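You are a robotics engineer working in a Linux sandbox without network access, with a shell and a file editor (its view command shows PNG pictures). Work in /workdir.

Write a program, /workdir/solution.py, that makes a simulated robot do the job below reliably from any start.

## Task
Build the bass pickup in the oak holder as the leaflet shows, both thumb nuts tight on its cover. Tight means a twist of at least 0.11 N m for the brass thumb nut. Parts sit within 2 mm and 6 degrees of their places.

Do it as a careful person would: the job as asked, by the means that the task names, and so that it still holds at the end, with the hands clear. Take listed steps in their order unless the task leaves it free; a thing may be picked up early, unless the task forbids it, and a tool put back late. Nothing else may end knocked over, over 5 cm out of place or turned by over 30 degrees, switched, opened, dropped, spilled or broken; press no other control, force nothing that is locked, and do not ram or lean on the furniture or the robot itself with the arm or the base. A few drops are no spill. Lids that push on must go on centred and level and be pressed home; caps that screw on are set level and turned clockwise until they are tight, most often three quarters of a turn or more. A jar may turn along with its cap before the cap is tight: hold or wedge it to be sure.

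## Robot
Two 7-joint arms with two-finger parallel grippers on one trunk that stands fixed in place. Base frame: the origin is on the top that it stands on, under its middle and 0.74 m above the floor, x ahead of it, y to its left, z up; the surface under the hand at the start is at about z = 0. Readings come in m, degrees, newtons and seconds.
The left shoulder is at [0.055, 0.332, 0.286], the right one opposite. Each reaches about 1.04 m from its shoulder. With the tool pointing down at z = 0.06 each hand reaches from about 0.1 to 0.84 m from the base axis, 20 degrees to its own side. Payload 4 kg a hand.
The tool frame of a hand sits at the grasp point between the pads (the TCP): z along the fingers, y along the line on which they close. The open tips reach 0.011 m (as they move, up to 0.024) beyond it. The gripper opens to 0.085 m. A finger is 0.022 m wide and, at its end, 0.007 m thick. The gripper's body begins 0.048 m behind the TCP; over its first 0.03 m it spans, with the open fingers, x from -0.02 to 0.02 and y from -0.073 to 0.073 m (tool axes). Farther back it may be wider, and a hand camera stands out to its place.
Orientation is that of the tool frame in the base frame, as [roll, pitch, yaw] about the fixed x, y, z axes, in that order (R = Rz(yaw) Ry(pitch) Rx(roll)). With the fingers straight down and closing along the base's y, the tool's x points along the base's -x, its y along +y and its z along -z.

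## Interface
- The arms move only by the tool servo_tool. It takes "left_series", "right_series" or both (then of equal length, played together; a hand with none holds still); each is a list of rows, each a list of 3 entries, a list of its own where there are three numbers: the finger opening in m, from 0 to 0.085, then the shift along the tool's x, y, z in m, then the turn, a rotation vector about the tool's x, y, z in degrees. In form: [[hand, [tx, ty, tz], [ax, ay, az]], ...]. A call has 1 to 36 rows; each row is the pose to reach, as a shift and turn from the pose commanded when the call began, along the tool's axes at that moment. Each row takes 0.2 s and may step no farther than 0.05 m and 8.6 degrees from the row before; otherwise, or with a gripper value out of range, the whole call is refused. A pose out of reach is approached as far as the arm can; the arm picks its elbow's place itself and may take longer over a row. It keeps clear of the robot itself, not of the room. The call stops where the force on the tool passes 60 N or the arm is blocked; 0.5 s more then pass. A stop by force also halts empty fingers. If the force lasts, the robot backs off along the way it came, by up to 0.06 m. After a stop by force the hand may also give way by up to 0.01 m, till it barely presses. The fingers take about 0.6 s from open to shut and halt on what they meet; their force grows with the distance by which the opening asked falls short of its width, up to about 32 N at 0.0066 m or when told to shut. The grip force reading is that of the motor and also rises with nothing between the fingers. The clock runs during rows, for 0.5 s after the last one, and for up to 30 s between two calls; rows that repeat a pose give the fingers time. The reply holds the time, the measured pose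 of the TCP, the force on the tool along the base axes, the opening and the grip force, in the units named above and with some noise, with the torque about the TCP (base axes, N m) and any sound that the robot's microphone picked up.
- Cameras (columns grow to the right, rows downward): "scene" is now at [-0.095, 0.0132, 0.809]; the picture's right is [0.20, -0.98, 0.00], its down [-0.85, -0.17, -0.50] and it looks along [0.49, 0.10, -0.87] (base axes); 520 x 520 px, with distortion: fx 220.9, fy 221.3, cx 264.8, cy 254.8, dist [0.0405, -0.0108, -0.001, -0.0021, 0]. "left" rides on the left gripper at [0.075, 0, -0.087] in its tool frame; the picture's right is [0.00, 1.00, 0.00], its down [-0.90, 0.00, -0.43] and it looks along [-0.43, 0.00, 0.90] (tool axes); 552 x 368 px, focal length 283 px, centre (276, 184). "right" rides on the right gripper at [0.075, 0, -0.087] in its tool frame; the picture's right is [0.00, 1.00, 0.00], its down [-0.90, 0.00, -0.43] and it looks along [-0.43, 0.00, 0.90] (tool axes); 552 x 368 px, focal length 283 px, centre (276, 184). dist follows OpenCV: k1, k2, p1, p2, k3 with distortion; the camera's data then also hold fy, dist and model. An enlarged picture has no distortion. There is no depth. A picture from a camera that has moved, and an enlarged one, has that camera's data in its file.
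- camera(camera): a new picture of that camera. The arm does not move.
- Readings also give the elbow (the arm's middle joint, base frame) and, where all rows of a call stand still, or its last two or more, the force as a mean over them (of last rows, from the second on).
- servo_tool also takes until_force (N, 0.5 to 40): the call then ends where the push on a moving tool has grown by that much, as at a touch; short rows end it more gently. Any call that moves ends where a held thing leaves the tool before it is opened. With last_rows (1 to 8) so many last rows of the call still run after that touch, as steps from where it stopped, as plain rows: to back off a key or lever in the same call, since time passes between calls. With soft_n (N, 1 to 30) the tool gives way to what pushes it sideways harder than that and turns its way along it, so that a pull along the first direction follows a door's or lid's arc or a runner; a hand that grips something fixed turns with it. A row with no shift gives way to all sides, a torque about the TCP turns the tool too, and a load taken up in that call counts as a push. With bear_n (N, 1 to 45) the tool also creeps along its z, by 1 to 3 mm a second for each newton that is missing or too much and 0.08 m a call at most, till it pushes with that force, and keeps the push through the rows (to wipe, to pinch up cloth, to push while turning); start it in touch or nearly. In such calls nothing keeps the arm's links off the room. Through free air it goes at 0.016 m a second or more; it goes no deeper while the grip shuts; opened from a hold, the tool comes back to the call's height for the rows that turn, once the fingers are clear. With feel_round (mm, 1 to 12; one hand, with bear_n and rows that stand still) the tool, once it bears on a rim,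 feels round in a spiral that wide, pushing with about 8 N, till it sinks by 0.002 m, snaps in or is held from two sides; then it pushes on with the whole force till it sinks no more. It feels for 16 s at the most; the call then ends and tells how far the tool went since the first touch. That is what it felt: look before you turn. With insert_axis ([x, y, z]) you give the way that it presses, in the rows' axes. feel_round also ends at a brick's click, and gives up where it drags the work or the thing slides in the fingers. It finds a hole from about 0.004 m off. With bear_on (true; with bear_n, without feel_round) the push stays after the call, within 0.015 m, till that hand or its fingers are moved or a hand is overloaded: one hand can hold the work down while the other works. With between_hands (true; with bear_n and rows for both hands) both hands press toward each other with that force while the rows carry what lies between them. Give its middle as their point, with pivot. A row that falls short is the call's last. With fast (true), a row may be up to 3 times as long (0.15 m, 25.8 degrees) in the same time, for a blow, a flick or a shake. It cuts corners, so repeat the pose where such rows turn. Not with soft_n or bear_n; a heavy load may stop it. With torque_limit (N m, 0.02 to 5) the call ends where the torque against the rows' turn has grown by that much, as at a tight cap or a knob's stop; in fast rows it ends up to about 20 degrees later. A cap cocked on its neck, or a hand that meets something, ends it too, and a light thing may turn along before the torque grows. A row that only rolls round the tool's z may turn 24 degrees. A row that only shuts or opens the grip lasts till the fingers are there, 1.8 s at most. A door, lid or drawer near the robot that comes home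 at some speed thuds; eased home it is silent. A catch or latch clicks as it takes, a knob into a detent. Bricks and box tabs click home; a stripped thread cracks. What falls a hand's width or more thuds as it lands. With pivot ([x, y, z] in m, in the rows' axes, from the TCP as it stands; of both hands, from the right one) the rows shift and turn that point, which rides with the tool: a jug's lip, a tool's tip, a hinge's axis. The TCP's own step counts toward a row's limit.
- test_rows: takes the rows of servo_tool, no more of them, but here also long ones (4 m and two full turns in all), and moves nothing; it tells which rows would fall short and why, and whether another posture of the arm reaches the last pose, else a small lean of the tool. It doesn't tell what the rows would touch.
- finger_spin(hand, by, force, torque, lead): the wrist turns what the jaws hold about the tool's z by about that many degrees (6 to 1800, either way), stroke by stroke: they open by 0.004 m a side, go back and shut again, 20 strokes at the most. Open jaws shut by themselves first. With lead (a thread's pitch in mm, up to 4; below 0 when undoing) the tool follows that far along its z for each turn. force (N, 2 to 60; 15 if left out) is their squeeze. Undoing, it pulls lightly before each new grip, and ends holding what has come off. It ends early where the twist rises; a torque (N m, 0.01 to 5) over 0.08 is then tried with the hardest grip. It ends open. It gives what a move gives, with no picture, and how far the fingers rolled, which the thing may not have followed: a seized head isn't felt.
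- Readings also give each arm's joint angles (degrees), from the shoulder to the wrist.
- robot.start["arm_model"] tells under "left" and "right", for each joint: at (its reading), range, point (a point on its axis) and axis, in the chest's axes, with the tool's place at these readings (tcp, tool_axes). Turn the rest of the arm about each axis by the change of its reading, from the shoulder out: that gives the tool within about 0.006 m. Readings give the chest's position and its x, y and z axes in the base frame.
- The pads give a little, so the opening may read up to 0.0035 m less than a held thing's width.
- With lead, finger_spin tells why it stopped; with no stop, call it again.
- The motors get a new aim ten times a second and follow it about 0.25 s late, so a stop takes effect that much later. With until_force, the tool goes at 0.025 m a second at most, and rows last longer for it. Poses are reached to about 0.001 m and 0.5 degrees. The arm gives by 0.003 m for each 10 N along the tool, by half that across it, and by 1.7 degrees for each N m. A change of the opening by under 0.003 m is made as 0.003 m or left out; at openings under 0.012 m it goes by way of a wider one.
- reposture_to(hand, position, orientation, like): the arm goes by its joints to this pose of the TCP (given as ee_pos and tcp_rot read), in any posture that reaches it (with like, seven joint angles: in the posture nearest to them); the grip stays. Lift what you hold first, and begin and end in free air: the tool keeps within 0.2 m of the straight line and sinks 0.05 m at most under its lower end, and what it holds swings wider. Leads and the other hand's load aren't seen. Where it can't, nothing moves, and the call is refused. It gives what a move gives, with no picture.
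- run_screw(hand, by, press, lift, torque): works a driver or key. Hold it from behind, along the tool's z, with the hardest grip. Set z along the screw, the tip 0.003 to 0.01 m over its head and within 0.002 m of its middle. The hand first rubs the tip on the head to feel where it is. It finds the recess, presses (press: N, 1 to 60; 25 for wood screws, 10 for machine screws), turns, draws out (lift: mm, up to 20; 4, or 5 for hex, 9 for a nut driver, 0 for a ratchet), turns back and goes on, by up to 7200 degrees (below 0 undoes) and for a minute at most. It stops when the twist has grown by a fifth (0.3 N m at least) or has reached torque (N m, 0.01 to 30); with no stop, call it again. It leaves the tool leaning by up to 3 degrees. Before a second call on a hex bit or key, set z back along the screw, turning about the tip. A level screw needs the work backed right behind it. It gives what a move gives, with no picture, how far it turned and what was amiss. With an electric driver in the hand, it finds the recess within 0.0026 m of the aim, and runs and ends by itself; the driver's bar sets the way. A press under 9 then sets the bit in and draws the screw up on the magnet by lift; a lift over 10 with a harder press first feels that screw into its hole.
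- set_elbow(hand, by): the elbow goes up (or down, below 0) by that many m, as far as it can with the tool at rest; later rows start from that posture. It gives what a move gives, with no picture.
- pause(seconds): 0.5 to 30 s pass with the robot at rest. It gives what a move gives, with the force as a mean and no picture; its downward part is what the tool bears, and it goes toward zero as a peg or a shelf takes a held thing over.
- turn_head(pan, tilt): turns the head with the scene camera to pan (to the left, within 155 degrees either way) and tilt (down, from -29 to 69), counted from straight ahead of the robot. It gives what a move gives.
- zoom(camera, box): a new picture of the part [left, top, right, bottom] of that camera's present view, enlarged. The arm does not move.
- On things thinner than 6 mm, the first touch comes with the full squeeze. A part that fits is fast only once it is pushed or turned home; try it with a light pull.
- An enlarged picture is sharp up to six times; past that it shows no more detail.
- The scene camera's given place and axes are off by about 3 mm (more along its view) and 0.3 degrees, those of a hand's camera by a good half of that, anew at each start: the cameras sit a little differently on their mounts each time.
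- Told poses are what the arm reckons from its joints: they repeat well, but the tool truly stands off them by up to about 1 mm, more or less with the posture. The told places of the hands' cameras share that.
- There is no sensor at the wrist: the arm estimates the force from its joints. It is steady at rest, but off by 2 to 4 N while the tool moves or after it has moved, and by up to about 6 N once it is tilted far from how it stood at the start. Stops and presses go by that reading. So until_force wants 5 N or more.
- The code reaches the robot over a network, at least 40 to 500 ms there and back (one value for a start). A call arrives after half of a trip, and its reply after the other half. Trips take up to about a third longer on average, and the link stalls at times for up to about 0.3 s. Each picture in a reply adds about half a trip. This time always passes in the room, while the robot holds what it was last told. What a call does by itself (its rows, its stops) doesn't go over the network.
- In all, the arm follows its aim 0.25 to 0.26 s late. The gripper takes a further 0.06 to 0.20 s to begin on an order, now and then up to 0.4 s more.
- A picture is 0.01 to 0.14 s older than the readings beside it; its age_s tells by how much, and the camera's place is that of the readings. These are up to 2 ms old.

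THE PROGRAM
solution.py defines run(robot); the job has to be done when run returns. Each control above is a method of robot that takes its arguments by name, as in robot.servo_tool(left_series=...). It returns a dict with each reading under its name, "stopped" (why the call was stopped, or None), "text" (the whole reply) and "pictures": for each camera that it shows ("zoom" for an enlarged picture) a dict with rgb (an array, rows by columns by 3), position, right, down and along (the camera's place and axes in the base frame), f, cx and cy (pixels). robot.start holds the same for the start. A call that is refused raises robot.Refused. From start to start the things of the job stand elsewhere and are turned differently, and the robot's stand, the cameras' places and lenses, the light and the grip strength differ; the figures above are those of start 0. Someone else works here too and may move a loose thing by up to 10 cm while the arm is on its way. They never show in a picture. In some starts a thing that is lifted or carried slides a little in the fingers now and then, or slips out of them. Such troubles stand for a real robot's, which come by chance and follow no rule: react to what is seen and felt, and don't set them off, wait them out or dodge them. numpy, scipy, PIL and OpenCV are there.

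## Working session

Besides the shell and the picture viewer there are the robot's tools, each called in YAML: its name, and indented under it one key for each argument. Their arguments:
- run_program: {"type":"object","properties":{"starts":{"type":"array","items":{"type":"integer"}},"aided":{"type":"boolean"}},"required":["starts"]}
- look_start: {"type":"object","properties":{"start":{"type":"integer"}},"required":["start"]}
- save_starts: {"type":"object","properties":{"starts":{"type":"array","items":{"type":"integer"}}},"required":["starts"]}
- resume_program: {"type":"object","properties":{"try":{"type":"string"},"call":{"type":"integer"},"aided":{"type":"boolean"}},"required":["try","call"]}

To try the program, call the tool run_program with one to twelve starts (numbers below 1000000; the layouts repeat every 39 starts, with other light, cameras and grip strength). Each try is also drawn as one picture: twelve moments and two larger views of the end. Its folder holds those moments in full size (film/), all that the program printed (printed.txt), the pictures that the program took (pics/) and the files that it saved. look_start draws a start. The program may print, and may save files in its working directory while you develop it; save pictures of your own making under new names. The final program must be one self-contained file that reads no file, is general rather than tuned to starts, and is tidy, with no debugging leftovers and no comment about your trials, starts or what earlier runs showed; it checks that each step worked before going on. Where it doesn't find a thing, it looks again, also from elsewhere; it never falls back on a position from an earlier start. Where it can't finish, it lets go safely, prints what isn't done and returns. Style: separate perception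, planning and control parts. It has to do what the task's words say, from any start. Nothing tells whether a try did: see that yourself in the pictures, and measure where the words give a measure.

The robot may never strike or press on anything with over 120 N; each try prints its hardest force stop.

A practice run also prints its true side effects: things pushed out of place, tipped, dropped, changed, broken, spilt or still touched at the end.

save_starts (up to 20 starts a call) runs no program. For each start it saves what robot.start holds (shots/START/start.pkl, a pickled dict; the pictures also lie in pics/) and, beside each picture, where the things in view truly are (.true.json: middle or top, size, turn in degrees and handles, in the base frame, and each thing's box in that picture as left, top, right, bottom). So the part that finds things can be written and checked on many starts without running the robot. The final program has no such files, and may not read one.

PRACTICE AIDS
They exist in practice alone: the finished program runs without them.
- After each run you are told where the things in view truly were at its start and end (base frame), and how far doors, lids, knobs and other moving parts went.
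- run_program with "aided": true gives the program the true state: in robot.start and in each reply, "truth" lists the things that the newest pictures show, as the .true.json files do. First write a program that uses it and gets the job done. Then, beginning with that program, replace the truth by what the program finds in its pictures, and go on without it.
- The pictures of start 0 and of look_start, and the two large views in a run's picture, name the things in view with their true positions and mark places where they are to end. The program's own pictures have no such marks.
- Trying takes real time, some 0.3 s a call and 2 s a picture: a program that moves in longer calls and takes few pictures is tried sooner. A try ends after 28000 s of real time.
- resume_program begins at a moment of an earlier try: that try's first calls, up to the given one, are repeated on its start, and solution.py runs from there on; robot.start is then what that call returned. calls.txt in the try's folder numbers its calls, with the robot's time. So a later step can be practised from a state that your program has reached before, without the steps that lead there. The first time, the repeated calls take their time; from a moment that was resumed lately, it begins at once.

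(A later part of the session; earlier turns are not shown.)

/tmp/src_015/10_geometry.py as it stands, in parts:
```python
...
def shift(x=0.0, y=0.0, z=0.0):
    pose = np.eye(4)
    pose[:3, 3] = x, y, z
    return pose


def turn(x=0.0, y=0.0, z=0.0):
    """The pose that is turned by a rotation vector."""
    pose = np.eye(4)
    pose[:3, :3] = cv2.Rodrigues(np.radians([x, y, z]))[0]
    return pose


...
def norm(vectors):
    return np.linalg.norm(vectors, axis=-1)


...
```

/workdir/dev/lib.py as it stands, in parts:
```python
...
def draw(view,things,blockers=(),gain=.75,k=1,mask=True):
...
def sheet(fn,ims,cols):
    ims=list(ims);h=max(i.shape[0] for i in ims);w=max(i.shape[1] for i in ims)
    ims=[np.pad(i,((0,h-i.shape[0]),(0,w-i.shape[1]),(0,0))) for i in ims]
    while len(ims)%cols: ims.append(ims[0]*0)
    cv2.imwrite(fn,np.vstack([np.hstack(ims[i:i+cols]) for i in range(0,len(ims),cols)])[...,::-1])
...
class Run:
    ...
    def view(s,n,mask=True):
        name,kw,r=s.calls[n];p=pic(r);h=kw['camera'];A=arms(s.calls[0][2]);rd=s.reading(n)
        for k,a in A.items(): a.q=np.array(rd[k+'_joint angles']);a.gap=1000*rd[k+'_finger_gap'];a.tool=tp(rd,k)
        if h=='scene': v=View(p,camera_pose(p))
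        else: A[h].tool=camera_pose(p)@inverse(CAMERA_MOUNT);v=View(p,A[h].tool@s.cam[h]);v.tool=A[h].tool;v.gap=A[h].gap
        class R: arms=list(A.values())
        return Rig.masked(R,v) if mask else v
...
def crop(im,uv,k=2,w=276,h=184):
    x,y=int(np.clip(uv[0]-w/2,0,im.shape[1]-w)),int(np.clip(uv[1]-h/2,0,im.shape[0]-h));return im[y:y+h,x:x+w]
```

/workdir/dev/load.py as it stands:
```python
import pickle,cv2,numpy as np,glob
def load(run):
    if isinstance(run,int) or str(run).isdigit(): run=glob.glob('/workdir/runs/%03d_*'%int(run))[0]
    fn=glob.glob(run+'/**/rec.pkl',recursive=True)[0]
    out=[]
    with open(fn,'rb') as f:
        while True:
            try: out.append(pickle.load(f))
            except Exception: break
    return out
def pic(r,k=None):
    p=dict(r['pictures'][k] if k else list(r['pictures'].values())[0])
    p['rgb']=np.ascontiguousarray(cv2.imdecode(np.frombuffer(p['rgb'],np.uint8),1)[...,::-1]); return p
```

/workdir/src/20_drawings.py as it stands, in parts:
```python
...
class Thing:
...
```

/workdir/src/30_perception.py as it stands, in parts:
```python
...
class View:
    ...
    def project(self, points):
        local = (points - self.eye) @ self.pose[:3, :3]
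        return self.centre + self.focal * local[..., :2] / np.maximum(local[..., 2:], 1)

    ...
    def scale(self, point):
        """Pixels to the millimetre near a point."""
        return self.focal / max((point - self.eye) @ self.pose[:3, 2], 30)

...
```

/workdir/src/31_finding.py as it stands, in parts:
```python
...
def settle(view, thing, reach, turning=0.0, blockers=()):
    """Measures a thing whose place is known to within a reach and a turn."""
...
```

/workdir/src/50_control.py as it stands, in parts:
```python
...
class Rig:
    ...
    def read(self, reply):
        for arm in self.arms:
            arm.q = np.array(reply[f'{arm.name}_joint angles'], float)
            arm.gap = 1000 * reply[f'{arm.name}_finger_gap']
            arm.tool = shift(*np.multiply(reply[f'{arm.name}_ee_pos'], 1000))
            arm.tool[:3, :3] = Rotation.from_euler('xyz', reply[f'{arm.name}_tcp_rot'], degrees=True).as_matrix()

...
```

```bash
cd /workdir; cat dev/trace.py dev/rec.py dev/lib.py dev/evalfind.py dev/ed.py dev/lg.sh dev/why.py
```

```text
# ---- development trace (not part of the final program) ----
_LOG = open('log.txt', 'w')
_T0 = [0]
def _log(*a):
    import time
    print('%4d %5.1f' % (REC.n, time.process_time()), *a, file=_LOG, flush=True)
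def _tw(P): return np.r_[P[:3, 3], rotation_vector(P)].round(1).tolist()
def _d(x):
    if isinstance(x, Thing): return '%s@%s h%.0f up%.2f s%.2f' % (x.shape.name, x.middle.round(1).tolist(), heading(x.pose), x.pose[2, 2], x.support)
    if isinstance(x, Move): return 'Move(%s %s tilt%.0f yaw%.0f gap%.0f c%.1f)' % (x.arm and x.arm.name, x.tool[:3, 3].round(1).tolist(), np.degrees(np.arcsin(x.tool[2, 0])), heading(x.tool), x.gap, x.cost)
    if isinstance(x, (Seat, Shape, Arm)): return x.name
    if isinstance(x, (list, tuple)): return '[' + ', '.join(_d(y) for y in x[:3]) + ']'
    if isinstance(x, np.ndarray): return str(_tw(x) if x.shape == (4, 4) else x.round(1).tolist()) if x.size <= 16 else ''
    if isinstance(x, View): return 'view'
    return '%.2f' % x if isinstance(x, float) else str(x)
def _wrap(cls, name, after=None, before=None):
    fn = getattr(cls, name)
    def w(self, *a, **k):
        state = before(self, *a) if before else None
        try: r = fn(self, *a, **k)
        except Setback as e:
            if name == 'attempt': _log('!! SETBACK', a[0].name, e); _SB.append('%d %s' % (REC.n, e))
            raise
        _log(name, after(self, r, state, *a) if after else _d(a) + ' -> ' + _d(r))
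        return r
    setattr(cls, name, w)
_SB = []
def _snap(self, *a):
    b = self.bench
    REC.note('state', seat=a[0].name, blob=_dump(self))
def _dump(job):
    b = job.bench
    return dict(frame=b.frame, seats=[s.pose for s in b.seats], block=b.pole_block.pose, leaflet=b.leaflet.pose, cells=b.cells, doubt=b.doubt,
                loose=[(t.shape.name, t.pose, t.support) for t in b.loose], arm=job.arm.name, tight=[s.name for s in job.tight],
                arms={a.name: (a.camera, a.asked_gap, a.aim, a.held and (a.held.shape.name, a.held.pose)) for a in job.rig.arms})
_wrap(Job, 'attempt', lambda s, r, st, seat: '== ' + seat.name + (' done' if seat.pose is not None else ' open'), _snap)
_wrap(Job, 'survey', lambda s, r, st: str(_tw(s.bench.frame)) + ' leaflet %.2f block %.2f ' % (s.bench.leaflet.support, s.bench.pole_block.support) + str({k.name: sum(t.shape is k for t in s.bench.loose) for k in KIT}))
_wrap(Planner, 'fetching', lambda s, r, st, *a: _d(r))
_wrap(Planner, 'setting_down', lambda s, r, st, *a: _d(r))
_wrap(Job, 'look_at'); _wrap(Job, 'bring')
_wrap(Rig, 'lower', lambda s, r, st, arm, goal: '%.1f err %s' % (r, (arm.tool - goal)[:2, 3].round(1)))
_wrap(Rig, 'spin', lambda s, r, st, arm, *a: '%s %s' % (r, arm.tool[:3, 3].round(1)))
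_wrap(Bench, 'register', lambda s, r, st, *a: 's%.2f d=%s' % (_LAST[0], _tw(inverse(st) @ s.frame)), lambda s, *a: s.frame)
_wrap(Bench, 'remeasure', lambda s, r, st, v, seat: '%s off=%s' % (seat.name, _tw(inverse(seat.host.pose @ seat.place) @ seat.pose) if seat.host else ''))
_wrap(Bench, 'observe', lambda s, r, st, v: 'gone %s new %s' % ([_d(t) for t in st if t not in s.loose], [_d(t) for t in s.loose if t not in st]), lambda s, v: list(s.loose))
_wrap(Bench, 'inspect', lambda s, r, st, v, seat: '%s %s' % (r[1], _LAST[1]))
_LAST = [None, None]
_fit = fit
def fit(view, shape, *a, **k):
    r = _fit(view, shape, *a, **k)
    import sys
    f = sys._getframe(1)
    if f.f_code.co_name == 'inspect': _LAST[1] = '%s s%.2f' % (_tw(inverse(f.f_locals['expected'].pose) @ r.pose), r.support)
    if f.f_code.co_name == 'register': _LAST[0] = r.support
    if f.f_code.co_name in ('inspect', 'register', 'measure_held'): REC.note('fit', by=f.f_code.co_name, camera=view.pose, shape=shape.name, pose=r.pose, support=r.support)
    return r
_mh = measure_held
def measure_held(view, tool, held):
    r = _mh(view, tool, held)
    _log('held', _tw(inverse(held.pose) @ r.pose), 's%.2f' % r.support)
    return r
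_run0 = run
def run(robot):
    _run0(robot)
    print('setbacks:', '; '.join(_SB[:5]), '(%d)' % len(_SB))


# ---- development recorder (not part of the final program) ----
import pickle as _pk, time as _tm, traceback as _tb
import cv2 as _cv
class _Rec:
    def __init__(s, robot):
        s._r = robot; s.start = robot.start; s.Refused = robot.Refused; s.n = 0
        s.f = open('rec.pkl', 'wb'); s.t0 = _tm.time(); s._put('start', {}, robot.start)
    def _put(s, name, kw, r):
        r = dict(r); pics = {}
        for k, p in r.get('pictures', {}).items():
            p = dict(p); p['rgb'] = _cv.imencode('.jpg', p['rgb'][..., ::-1], [1, 97, _cv.IMWRITE_JPEG_SAMPLING_FACTOR, _cv.IMWRITE_JPEG_SAMPLING_FACTOR_444])[1].tobytes(); pics[k] = p
        r['pictures'] = pics
        _pk.dump((s.n, name, kw, r, _tm.time() - s.t0), s.f); s.f.flush()
    def note(s, name, **kw):
        _pk.dump((s.n, 'note:' + name, kw, {'pictures': {}}, _tm.time() - s.t0), s.f); s.f.flush()
    def __getattr__(s, name):
        fn = getattr(s._r, name)
        def call(**kw):
            try:
                r = fn(**kw)
            except s.Refused as e:
                s.note('refused', call=name, why=str(e), kw=kw); raise
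            s.n += 1; s._put(name, kw, r)
            return r
        return call
_run = run
def run(robot):
    global REC
    REC = _Rec(robot)
    try:
        _run(REC)
    except Exception:
        print(_tb.format_exc())
    print('real time', round(_tm.time() - REC.t0), 'cpu', round(_tm.process_time()))
import glob as _g,sys,pickle,time
sys.path.insert(0,'/workdir/dev')
from load import *
for _f in sorted(_g.glob('/workdir/src/*.py')): exec(compile(open(_f).read(),_f,'exec'))
np.set_printoptions(precision=1,suppress=True,linewidth=170)
def arms(st):
    chest=shift(*np.multiply(st['chest position'],1000)); chest[:3,:3]=np.array(st['chest axes']).T
    return {h:Arm(h,st['arm_model'][h],chest) for h in('left','right')}
def tp(r,h):
    T=shift(*np.multiply(r[h+'_ee_pos'],1000));T[:3,:3]=Rotation.from_euler('xyz',r[h+'_tcp_rot'],degrees=True).as_matrix();return T
def draw(view,things,blockers=(),gain=.75,k=1,mask=True):
    im=np.clip((view.rgb/255.)**gain*255,0,255).astype('u1').copy()
    if mask: im[view.usable==0]=(im[view.usable==0]*[.75,.75,1]).astype('u1')
    im=cv2.resize(im,None,fx=k,fy=k,interpolation=cv2.INTER_CUBIC)
    for t in things:
        e=view.edges(t.shape,t.pose,blockers)
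        for u in view.project(apply(t.pose,e[:,0]))*k:
            if abs(u).max()<5000: cv2.circle(im,tuple(((u-.5)*16).astype(int).tolist()),12,(0,255,0),-1,cv2.LINE_AA,4)
        u=view.project(t.middle)*k
        if abs(u).max()<5000: cv2.putText(im,'%s %.2f'%(t.shape.name[-5:],t.support),(int(u[0])+8,int(u[1])-8),0,.4,(255,255,0),1)
    return im
def sheet(fn,ims,cols):
    ims=list(ims);h=max(i.shape[0] for i in ims);w=max(i.shape[1] for i in ims)
    ims=[np.pad(i,((0,h-i.shape[0]),(0,w-i.shape[1]),(0,0))) for i in ims]
    while len(ims)%cols: ims.append(ims[0]*0)
    cv2.imwrite(fn,np.vstack([np.hstack(ims[i:i+cols]) for i in range(0,len(ims),cols)])[...,::-1])
def tw(P): return np.r_[P[:3,3],rotation_vector(P)]
SH={s.name:s for s in list(KIT)+[HOLDER,POLE_BLOCK]}
class Run:
    def __init__(s,name):
        s.L=load(name if '/' in name else 'runs/'+name.replace('_','_start'));s.calls={n:(name,kw,r) for n,name,kw,r,t in s.L if not name.startswith('note')}
        s.states=[(n,kw) for n,name,kw,r,t in s.L if name=='note:state'];s.fits=[(n,kw) for n,name,kw,r,t in s.L if name=='note:fit']
        s.cam={h:a[0] for h,a in s.states[0][1]['blob']['arms'].items()} if s.states else {'left':CAMERA_MOUNT,'right':CAMERA_MOUNT}
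    def reading(s,n):
        while 'left_ee_pos' not in s.calls[n][2]: n-=1
        return s.calls[n][2]
    def view(s,n,mask=True):
        name,kw,r=s.calls[n];p=pic(r);h=kw['camera'];A=arms(s.calls[0][2]);rd=s.reading(n)
        for k,a in A.items(): a.q=np.array(rd[k+'_joint angles']);a.gap=1000*rd[k+'_finger_gap'];a.tool=tp(rd,k)
        if h=='scene': v=View(p,camera_pose(p))
        else: A[h].tool=camera_pose(p)@inverse(CAMERA_MOUNT);v=View(p,A[h].tool@s.cam[h]);v.tool=A[h].tool;v.gap=A[h].gap
        class R: arms=list(A.values())
        return Rig.masked(R,v) if mask else v
    def bench(s,n):
        b=[kw for m,kw in s.states if m<n][-1]['blob'];B=Bench(Thing(HOLDER,b['frame']));B.frame=b['frame']
        for seat,p in zip(B.seats,b['seats']): seat.pose=p
        B.pole_block.pose=b['block'];B.leaflet.pose=b['leaflet'];B.cells=b['cells'];B.doubt=b['doubt'].copy();B.loose=[Thing(SH[a],p,su) for a,p,su in b['loose']];return B
    def truth(s,n,name=''):
        return [(t['name'],np.round(np.array(t['centre'])*1000,1).tolist(),t.get('turn'),t.get('tilt')) for t in s.calls[n][2].get('truth',[]) if name in t['name']]
def crop(im,uv,k=2,w=276,h=184):
    x,y=int(np.clip(uv[0]-w/2,0,im.shape[1]-w)),int(np.clip(uv[1]-h/2,0,im.shape[0]-h));return im[y:y+h,x:x+w]
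exec(open('/workdir/dev/lib.py').read())
import multiprocessing as mp, collections
cv2.setNumThreads(1)
TN={'pickup base plate':'base plate','bar magnet':'magnet','wound coil':'coil','steel pole':'pole','pickup cover':'cover','brass thumb nut':'thumb nut'}
def cases(R,every=1):
    last=None;out=[]
    for n,(c,kw,r) in R.calls.items():
        if c!='zoom' or n<13 or 'truth' not in r: continue
        h=kw['camera'];p=r['pictures']['zoom']
        if h!='scene' and R.reading(n)[h+'_finger_gap']<.08: continue
        key=np.r_[np.array(p['position'])*1000,np.array(p['along'])*200]
        if h!='scene' and any(norm(key-k)<6 for k,_ in out[-12:]): continue
        out.append((key,n))
    return [n for _,n in out][::every]
def one(rn):
    R=Run(rn);res=[]
    allt=[(n,TN[t['name']],np.array(t['centre'])*1000) for n,(c,kw,r) in R.calls.items() if c=='zoom' for t in r.get('truth',[]) if t['name'] in TN]
    for n in cases(R,EVERY):
        v=R.view(n);B=R.bench(max(n,R.states[0][0]+1));old=B.loose
        B.loose=[t for t in old if not t.shape.round and not v.shows(t.corners(3)).all()];kept=list(B.loose)
        ok=v.usable&v.beside(B.leaflet.solids+HEAD_POST[:3]);t0=time.process_time()
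        if R.calls[n][1]['camera']=='scene':
            B.frame=settle(v,Thing(HOLDER,B.frame),6,1).pose if v.shows(Thing(HOLDER,B.frame).corners()).mean()>.4 else B.frame
        else: B.register(v) if v.shows(Thing(HOLDER,B.frame).corners()).mean()>.4 else 0
        B.observe(v);dt=time.process_time()-t0;seen=[t for t in B.loose if t not in kept]
        tr=[(TN[t['name']],np.array(t['centre'])*1000,t) for t in R.calls[n][2]['truth'] if t['name'] in TN]
        for name,c,t in tr:
            if norm((c-B.frame[:3,3])[:2]/[22,75])<1 and t['tilt']==0 and c[2]>15: continue
            T=Thing(SH[name],shift(*c)@turn(z=t['yaw'])@shift(z=-SH[name].height/2))
            if not (sample(ok,v.project(T.corners(1))[None])>0).all() or any(k.shape.name==name and norm(k.middle-c)<15 for k in kept): continue
            m=min((s for s in seen if s.shape.name==name),key=lambda s:norm(s.middle-c),default=None)
            hit=m is not None and norm(m.middle-c)<(14 if R.calls[n][1]['camera']=='scene' else 5)
            if hit and SH[name].round and (m.pose[2,2]>.7)!=(t['tilt']<45 or t['tilt']>135): hit=False
            res.append((rn,n,name,'hit' if hit else 'miss',v.scale(c),m.support if hit else 0,c,R.calls[n][1]['camera']=='scene',t['tilt'],norm((m.middle-c)[:2]) if hit else 0))
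        for s in seen:
            if not any(nm==s.shape.name and norm(c-s.middle)<15 for k,nm,c in allt): res.append((rn,n,s.shape.name,'false',v.scale(s.middle),s.support,s.middle,R.calls[n][1]['camera']=='scene',0,0))
        res.append((rn,n,'view','time',dt,0,0,0,0,0))
    return res
EVERY=int(sys.argv[1]);RUNS=sys.argv[2:] or ['014_1','014_3','014_4','015_0','015_1','015_3','015_4','015_5','015_7']
if __name__=='__main__':
    res=sum(mp.Pool(2).map(one,RUNS,1),[]);pickle.dump(res,open('/tmp/res.pkl','wb'))
    T=[r[4] for r in res if r[3]=='time'];print('views',len(T),'cpu %.2f max %.2f'%(np.mean(T),max(T)))
    for name in TN.values():
        o=name.ljust(10)
        for lab,f in (('scene',lambda r:r[7]),('far',lambda r:not r[7] and r[4]<2),('near',lambda r:not r[7] and r[4]>=2)):
            x=[r for r in res if r[2]==name and f(r)];h=[r[5] for r in x if r[3]=='hit'];fp=[r[5] for r in x if r[3]=='false']
            o+=' | %s %d/%d s%.2f/%.2f fp%d(%.2f)'%(lab,len(h),len(h)+sum(r[3]=='miss' for r in x),np.percentile(h or [0],10),np.median(h or [0]),len(fp),max(fp or [0]))
        print(o)
def sub(fn,*pairs):
    import glob;fn=glob.glob('/workdir/src/%s*'%fn)[0] if '/' not in fn else fn
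    s=open(fn).read()
    for a,b in zip(pairs[::2],pairs[1::2]):
        assert a in s,(fn,a)
        s=s.replace(a,b)
    open(fn,'w').write(s)
def between(fn,a,b,new):
    import glob;fn=glob.glob('/workdir/src/%s*'%fn)[0] if '/' not in fn else fn
    s=open(fn).read();i=s.index(a);j=s.index(b,i) if b else len(s)
    open(fn,'w').write(s[:i]+new+s[j:])
#!/bin/bash
# lg.sh run from to
awk -v a=$2 -v b=$3 '$1>=a && $1<=b' /workdir/runs/${1/_/_start}/log.txt | sed 's/\([0-9]\) *[0-9]*\.[0-9] /\1 /; s/, /,/g' | grep -v "gone \[\] new \[\]" | cut -c1-${4:-170}
exec(open('/workdir/dev/lib.py').read())
# why.py shape run:n ...  prints the explanations tried for a shape and draws the best ones
np.set_printoptions(precision=1)
shape=SH[sys.argv[1]];ims=[];_credit=credit
for a in sys.argv[2:]:
    rn,n=a.split(':');n=int(n);R=Run(rn);v=R.view(n);B=R.bench(max(n,R.states[0][0]+1));L=[]
    def credit(view,thing,solids):
        c=_credit(view,thing,solids)
        if thing.shape is shape and thing not in [x[0] for x in L]: L.append((thing,c,distances(thing.outline(),solids+[layer(0)]).min()))
        return c
    if v.shows(Thing(HOLDER,B.frame).corners()).mean()>.2 and R.calls[n][1]['camera']!='scene': B.register(v)
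    B.loose=[t for t in B.loose if t.shape is not shape];t0=time.time();B.observe(v)
    L.sort(key=lambda x:-x[1]);print(a,len(L),'%.1fs'%(time.time()-t0),[(t.middle.round().tolist(),round(t.lean),round(t.support,2),round(c,2),round(float(g),1)) for t,c,g in L[:3]])
    ims.append(draw(v,[t for t,c,g in L[:2]],gain=.6))
sheet('pics/s0.png',ims,3)
```

```bash
cd /workdir; ls runs/015_start4 runs/015_start4/film | head -50; cat runs/015_start4/printed.txt | tail -30; dev/lg.sh 015_4 0 120; cat /tmp/w.sh
```

```text
runs/015_start4:
calls.txt
film
film.png
log.txt
pics
printed.txt
rec.pkl
solution.py

runs/015_start4/film:
00_0s.png
01_42s.png
02_81s.png
03_108s.png
04_157s.png
05_229s.png
06_320s.png
07_444s.png
08_614s.png
09_781s.png
10_956s.png
11_1090s.png
The pickup is built and both thumb nuts are tight.
setbacks:  (0)
real time 693 cpu 52
  13 observe gone [] new ['base plate@[181.9,225.8,18.7] h143 up1.00 s0.56','pole@[260.3,407.4,9.5] h0 up1.00 s0.58']
  14 observe gone [] new ['coil@[433.7,496.5,7.0] h5 up1.00 s0.66','thumb nut@[263.6,460.4,6.0] h0 up1.00 s0.65','thumb nut@[264.4,507.8,6.0] h0 up1.00 s0.67','pole@[335.
  15 observe gone [] new ['coil@[378.1,710.9,7.0] h169 up1.00 s0.64','pole@[367.5,642.6,9.5] h0 up1.00 s0.58']
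  16 observe gone [] new ['magnet@[426.8,308.1,3.5] h60 up1.00 s0.87','magnet@[545.2,237.8,3.5] h110 up1.00 s0.81']
  17 observe gone [] new ['pole@[414.4,658.3,9.5] h-0 up1.00 s0.64','pole@[466.6,556.4,9.5] h-0 up1.00 s0.58']
  24 look_at [[335.5,476.1,0.0],250] -> view
  24 register s0.65 d=[0.5,3.0,1.2,0.0,0.0,0.2]
  24 survey [332.5,476.6,1.2,-0.0,0.0,90.3] leaflet 0.64 block 0.56 {'base plate': 1,'cover': 0,'coil': 2,'magnet': 2,'thumb nut': 2,'pole': 7}
  24 fetching [base plate@[179.0,226.4,18.7] h143 up1.00 s0.57,Move(left [184.6,222.2,23.7] tilt-20 yaw-37 gap69 c14.9)]
  29 observe gone [] new ['cover@[149.2,447.4,11.7] h163 up1.00 s0.54','pole@[170.0,542.5,4.8] h104 up0.00 s0.66']
  29 fetching [base plate@[179.0,226.4,18.7] h143 up1.00 s0.57,Move(left [184.6,222.2,23.7] tilt-20 yaw-37 gap69 c13.9)]
  31 lower -0.2 err [0.4 0.4]
  35 held [-0.8,0.0,-0.3,0.2,0.1,-0.0] s0.49
  35 register s0.65 d=[1.1,-1.9,-0.7,-0.0,-0.0,-0.3]
  35 bring [base plate] -> Move(left [334.4,485.4,40.3] tilt-20 yaw90 gap57 c5.0)
  37 lower -0.3 err [-0.2  0.1]
  38 lower 2.5 err [-0.2 -0.7]
  43 register s0.57 d=[-0.6,-0.8,-0.3,-0.0,0.0,-0.0]
  43 inspect True [0.4,-0.2,0.5,-0.5,-0.8,-0.3] s0.64
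  43 remeasure base plate off=[0.5,0.0,0.0,-0.0,-0.0,0.1]
  43 attempt == base plate done
  43 fetching [magnet@[423.9,308.7,3.5] h60 up1.00 s0.90,Move(left [423.9,308.7,27.3] tilt0 yaw-120 gap31 c2.2)]
  45 fetching [magnet@[424.6,308.8,3.6] h59 up1.00 s0.67,Move(left [424.6,308.8,27.4] tilt0 yaw-121 gap31 c1.3)]
  47 lower 0.0 err [-0.  -0.1]
  51 held [0.3,0.1,-0.5,-0.0,-0.6,-0.0] s0.79
  51 register s0.59 d=[-0.7,0.1,0.7,0.0,0.0,0.1]
  51 remeasure base plate off=[0.4,0.0,0.0,0.0,0.0,0.2]
  51 bring [far magnet] -> Move(left [347.1,476.9,48.6] tilt-1 yaw-90 gap19 c0.8)
  53 lower -0.3 err [-0.2  0.2]
  54 lower 1.0 err [-0.2  0.1]
  59 register s0.48 d=[0.1,-0.0,-0.4,0.0,-0.0,-0.2]
  59 inspect True [-0.2,-0.6,0.2,-1.3,-0.1,-0.1] s0.90
  59 remeasure far magnet off=[-0.2,-0.3,-0.0,-0.0,0.0,-0.0]
  59 attempt == far magnet done
  59 fetching [magnet@[542.1,238.7,3.5] h110 up1.00 s0.88,Move(left [542.1,238.7,27.3] tilt0 yaw-70 gap31 c4.0)]
  62 fetching [magnet@[542.3,238.4,3.4] h111 up1.00 s0.68,Move(left [542.3,238.4,27.2] tilt0 yaw-69 gap31 c3.3)]
  64 lower 0.1 err [0.1 0.1]
  69 held [0.2,0.1,-0.6,-0.0,-0.2,-0.0] s0.80
  69 register s0.43 d=[-0.1,-0.1,0.4,-0.0,0.0,0.0]
  69 remeasure base plate off=[0.7,-0.3,0.0,-0.0,0.0,0.1]
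  69 bring [near magnet] -> Move(left [323.5,477.2,48.7] tilt-0 yaw-90 gap19 c1.4)
  71 lower 0.3 err [-0.2 -0.5]
  72 lower 0.6 err [-0.6 -0.1]
  77 register s0.42 d=[0.2,-0.0,-0.5,-0.0,-0.0,-0.0]
  77 inspect True [0.7,-0.5,0.4,-0.7,0.1,0.2] s0.93
  77 remeasure near magnet off=[0.6,-0.2,0.0,-0.0,-0.0,0.1]
  77 attempt == near magnet done
  77 fetching [coil@[430.7,496.5,7.0] h5 up1.00 s0.64,Move(left [430.7,496.5,31.4] tilt0 yaw5 gap39 c1.4)]
  79 fetching [coil@[432.1,496.2,7.2] h5 up1.00 s0.45,Move(left [432.1,496.2,31.6] tilt0 yaw5 gap39 c1.3)]
  81 lower -0.3 err [ 0.3 -0. ]
  85 held [-1.1,0.1,-0.4,0.1,-0.2,-0.1] s0.45
  85 register s0.63 d=[0.7,0.4,0.5,0.0,-0.0,-0.2]
  85 remeasure base plate off=[0.6,-0.2,0.0,0.0,0.0,-0.0]
  85 bring [far coil] -> Move(left [347.2,479.0,59.6] tilt-0 yaw90 gap27 c0.7)
  87 lower -0.5 err [-0.1  0.2]
  88 lower 0.7 err [-0.1  0.1]
  93 register s0.46 d=[-0.5,-0.4,-0.8,-0.0,0.0,0.2]
  93 inspect True [0.5,-0.6,0.6,0.4,-0.3,-0.1] s0.49
  93 remeasure far coil off=[0.5,-0.3,0.0,0.0,-0.0,0.0]
  93 attempt == far coil done
  93 fetching [coil@[374.9,711.1,7.0] h169 up1.00 s0.60,Move(left [374.9,711.1,31.4] tilt0 yaw-11 gap39 c2.8)]
  95 observe gone ['pole@[411.3,658.7,9.5] h-0 up1.00 s0.61'] new []
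  95 fetching [coil@[377.4,709.2,7.1] h169 up1.00 s0.47,Move(left [377.4,709.2,31.5] tilt0 yaw-11 gap39 c2.2)]
  97 lower -0.5 err [ 0.2 -0. ]
 101 held [-0.8,0.1,0.2,0.2,-0.6,-0.2] s0.44
 101 register s0.53 d=[-0.5,0.4,1.1,0.0,0.0,0.2]
 101 remeasure base plate off=[0.8,-0.3,0.0,-0.0,0.0,0.1]
 101 bring [near coil] -> Move(left [323.3,475.9,59.2] tilt-1 yaw-90 gap27 c1.4)
 103 lower -0.0 err [-0.1 -0.3]
 104 lower 0.5 err [-0.2 -0.4]
 109 register s0.40 d=[0.5,-0.5,-0.6,-0.0,-0.0,-0.2]
 109 inspect True [0.1,0.1,0.0,0.1,0.4,0.4] s0.46
 109 remeasure near coil off=[0.1,0.1,0.0,0.0,-0.0,0.2]
 109 attempt == near coil done
 109 fetching [pole@[398.4,410.3,9.5] h-0 up1.00 s0.54,Move(left [398.4,410.3,35.2] tilt0 yaw-15 gap26 c1.8)]
 111 fetching [pole@[400.0,410.9,9.5] h-0 up1.00 s0.38,Move(left [400.0,410.9,35.2] tilt0 yaw-15 gap26 c1.6)]
 113 lower -0.4 err [-0.1 -0.1]
 117 held [-0.8,-0.1,-0.0,0.0,-0.2,0.0] s0.51
 117 register s0.54 d=[-0.3,0.4,0.6,-0.0,0.0,-0.1]
 117 remeasure far coil off=[0.4,-0.2,0.0,0.0,0.0,0.0]
 117 bring [far pole 1] -> Move(left [347.6,440.7,63.3] tilt-0 yaw-90 gap14 c1.1)
 119 lower -0.1 err [ 0.2 -0.1]
 120 lower 0.0 err [-0.1 -0.3]
python3 dev/why.py magnet 014_3:42 015_5:133 015_0:24 | sed 's/np.float64//g'; cp pics/s0.png pics/s1.png; python3 dev/why.py pole 015_0:24 015_0:42 015_3:135 015_3:137 015_7:248 015_5:86| sed 's/np.float64//g'; cp pics/s0.png pics/s2.png;  python3 dev/why.py "base plate" 014_4:54 014_4:59 015_5:45| sed 's/np.float64//g'
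```

View /workdir/start0/pics/000_scene.png

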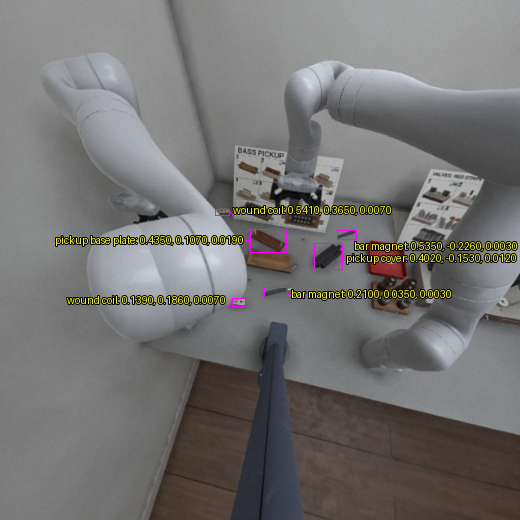

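```bash
cd /workdir; export OMP_NUM_THREADS=1 OPENBLAS_NUM_THREADS=1; sh /tmp/w.sh; python3 - <<'E'
exec(open('/workdir/dev/lib.py').read())
R=Run('015_4')
names={}
for n,(c,kw,r) in R.calls.items():
    for t in r.get('truth',[]): names.setdefault(t['name'],t)
for k,t in names.items(): print(k,{a:b for a,b in t.items() if a not in('name','box')})
E
```

```text
014_3:42 6 2.2s [([428.0, -58.0, 3.0], 0, (0.62), (0.62), -0.0), ([438.0, 47.0, 3.0], 0, (0.47), (0.47), 0.0), ([442.0, 49.0, 11.0], 1, (0.51), (0.21), 7.0)]
015_5:133 5 6.0s [([451.0, 176.0, 3.0], 0, (0.3), (0.3), 0.0), ([448.0, 179.0, 22.0], 9, (0.57), (0.21), 14.7), ([448.0, 179.0, 23.0], 13, (0.54), (0.18), 14.6)]
015_0:24 1 3.1s [([209.0, 35.0, 3.0], 0, (0.66), (0.66), 0.0)]
015_0:24 182 3.0s [([224.0, 171.0, 11.0], 0, (0.6), (0.6), 1.0), ([224.0, 171.0, 10.0], 0, (0.58), (0.58), 0.0), ([239.0, 141.0, 9.0], 0, (0.53), (0.53), -0.0)]
015_0:42 94 1.7s [([231.0, -14.0, 11.0], 0, (0.36), (0.36), 1.0), ([231.0, -15.0, 10.0], 0, (0.35), (0.35), 0.0), ([222.0, 12.0, 6.0], 90, (0.32), (0.26), -0.7)]
015_3:135 208 3.1s [([396.0, 118.0, 9.0], 0, (0.98), (0.98), -0.0), ([347.0, 138.0, 48.0], 11, (0.58), (0.47), -2.7), ([348.0, 130.0, 22.0], 82, (0.54), (0.43), -3.2)]
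015_3:137 74 1.4s [([338.0, 137.0, 32.0], 75, (0.64), (0.53), -3.6), ([336.0, 136.0, 29.0], 75, (0.55), (0.44), -2.2), ([336.0, 136.0, 29.0], 90, (0.43), (0.32), -2.7)]
015_7:248 34 0.7s [([24.0, 460.0, 9.0], 0, (0.62), (0.62), -0.0), ([57.0, 413.0, 9.0], 0, (0.57), (0.57), -0.0), ([20.0, 457.0, 5.0], 90, (0.39), (0.33), 0.1)]
015_5:86 109 1.7s [([170.0, 290.0, 9.0], 0, (0.58), (0.58), -0.0), ([170.0, 289.0, 10.0], 0, (0.58), (0.58), 1.0), ([137.0, 363.0, 10.0], 0, (0.58), (0.58), 0.0)]
014_4:54 5 5.5s [([119.0, 377.0, 19.0], 0, (0.17), (0.17), -0.1), ([123.0, 385.0, 32.0], 13, (0.53), (0.17), -0.4), ([127.0, 406.0, 52.0], 39, (0.16), (-0.2), 12.5)]
014_4:59 5 5.4s [([123.0, 382.0, 19.0], 0, (0.2), (0.2), 0.1), ([123.0, 384.0, 33.0], 13, (0.51), (0.15), 0.7), ([127.0, 388.0, 33.0], 15, (0.32), (-0.04), 3.9)]
015_5:45 10 7.0s [([299.0, -41.0, 33.0], 12, (0.55), (0.44), -0.7), ([298.0, -44.0, 33.0], 13, (0.37), (0.26), -2.7), ([297.0, -35.0, 19.0], 0, (0.14), 0.0, -7.0)]
pickup base plate {'centre': [0.181, 0.228, 0.019], 'size': [0.148, 0.052, 0.038], 'yaw': -37.0, 'tilt': 0, 'foot_top_z': [0.0, 0.038]}
bar magnet {'centre': [0.424, 0.31, 0.003], 'size': [0.087, 0.015, 0.007], 'yaw': -120.0, 'tilt': 0, 'foot_top_z': [0.0, 0.007]}
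wound coil {'centre': [0.431, 0.497, 0.007], 'size': [0.102, 0.023, 0.014], 'yaw': -175.0, 'tilt': 0, 'foot_top_z': [0.0, 0.014]}
steel pole {'centre': [0.333, 0.627, 0.01], 'size': [0.01, 0.01, 0.019], 'yaw': 92.0, 'tilt': 0, 'foot_top_z': [0.0, 0.019]}
brass thumb nut {'centre': [0.262, 0.461, 0.006], 'size': [0.015, 0.015, 0.012], 'yaw': 141.0, 'tilt': 0, 'foot_top_z': [0.0, 0.012]}
burnt valve {'centre': [0.296, 0.049, 0.063], 'size': [0.039, 0.039, 0.107], 'yaw': -105.0, 'tilt': 0, 'foot_top_z': [0.01, 0.117]}
output valve {'centre': [0.242, 0.049, 0.063], 'size': [0.039, 0.039, 0.107], 'yaw': -62.0, 'tilt': 0, 'foot_top_z': [0.01, 0.117]}
pickup cover {'centre': [0.149, 0.448, 0.012], 'size': [0.144, 0.052, 0.024], 'yaw': 163.0, 'tilt': 0, 'foot_top_z': [0.0, 0.024]}
pickup leaflet {'centre': [0.604, 0.515, 0.133], 'size': [0.42, 0.193, 0.265], 'yaw': -90.0, 'tilt': 0, 'foot_top_z': [0.0, 0.265]}
pole block {'centre': [0.259, 0.692, 0.006], 'size': [0.152, 0.068, 0.011], 'yaw': -90.0, 'tilt': 0, 'foot_top_z': [0.0, 0.011]}
scrap tray {'centre': [0.429, 0.019, 0.015], 'size': [0.135, 0.15, 0.03], 'yaw': -90.0, 'tilt': 0, 'foot_top_z': [0.0, 0.03]}
```

View /workdir/pics/s1.png

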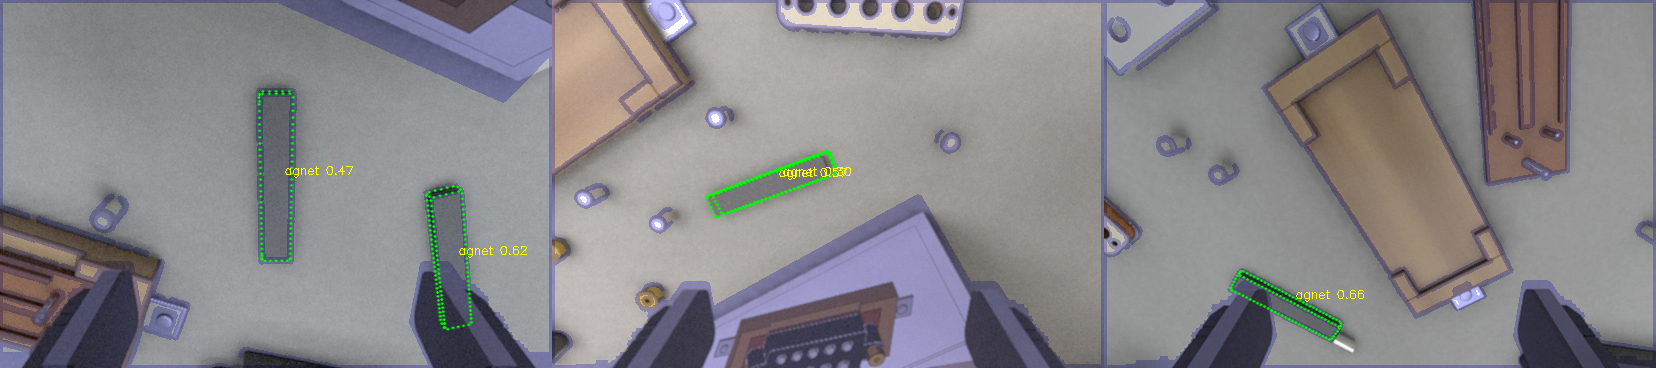

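```bash
cd /workdir; export OMP_NUM_THREADS=1 OPENBLAS_NUM_THREADS=1; python3 - <<'E'
exec(open('/workdir/dev/lib.py').read())
ims=[]
for rn,n,c in (('015_5',133,(451,176,3)),('014_3',42,(438,47,3))):
    R=Run(rn);v=R.view(n)
    t=[t for t in R.calls[n][2]['truth'] if t['name']=='bar magnet' and norm(np.array(t['centre'])*1000-c)<20][0];print(t)
    T=Thing(MAGNET,shift(*np.array(t['centre'])*[1000,1000,0])@turn(z=t['yaw']))
    s=settle(v,T,3,2);print(s.middle,s.support,v.scale(s.middle))
    u=v.project(s.middle)
    for im in (draw(v,[],k=4,gain=1),draw(v,[s],k=4,gain=1)): ims.append(crop(im,u*4,w=720,h=760))
sheet('pics/s0.png',[cv2.resize(i,None,fx=.6,fy=.6,interpolation=cv2.INTER_AREA) for i in ims],4)
E
```

```text
{'name': 'bar magnet', 'centre': [0.45, 0.171, 0.003], 'size': [0.087, 0.015, 0.007], 'yaw': -99.0, 'tilt': 0, 'foot_top_z': [0.0, 0.007]}
[449.8 170.4   3.3] 0.43446207650405766 1.4288002107173388
{'name': 'bar magnet', 'centre': [0.438, 0.047, 0.003], 'size': [0.087, 0.015, 0.007], 'yaw': 22.0, 'tilt': 0, 'foot_top_z': [0.0, 0.007]}
[437.6  46.7   3.3] 0.4722762169979879 2.0335974495500864
```

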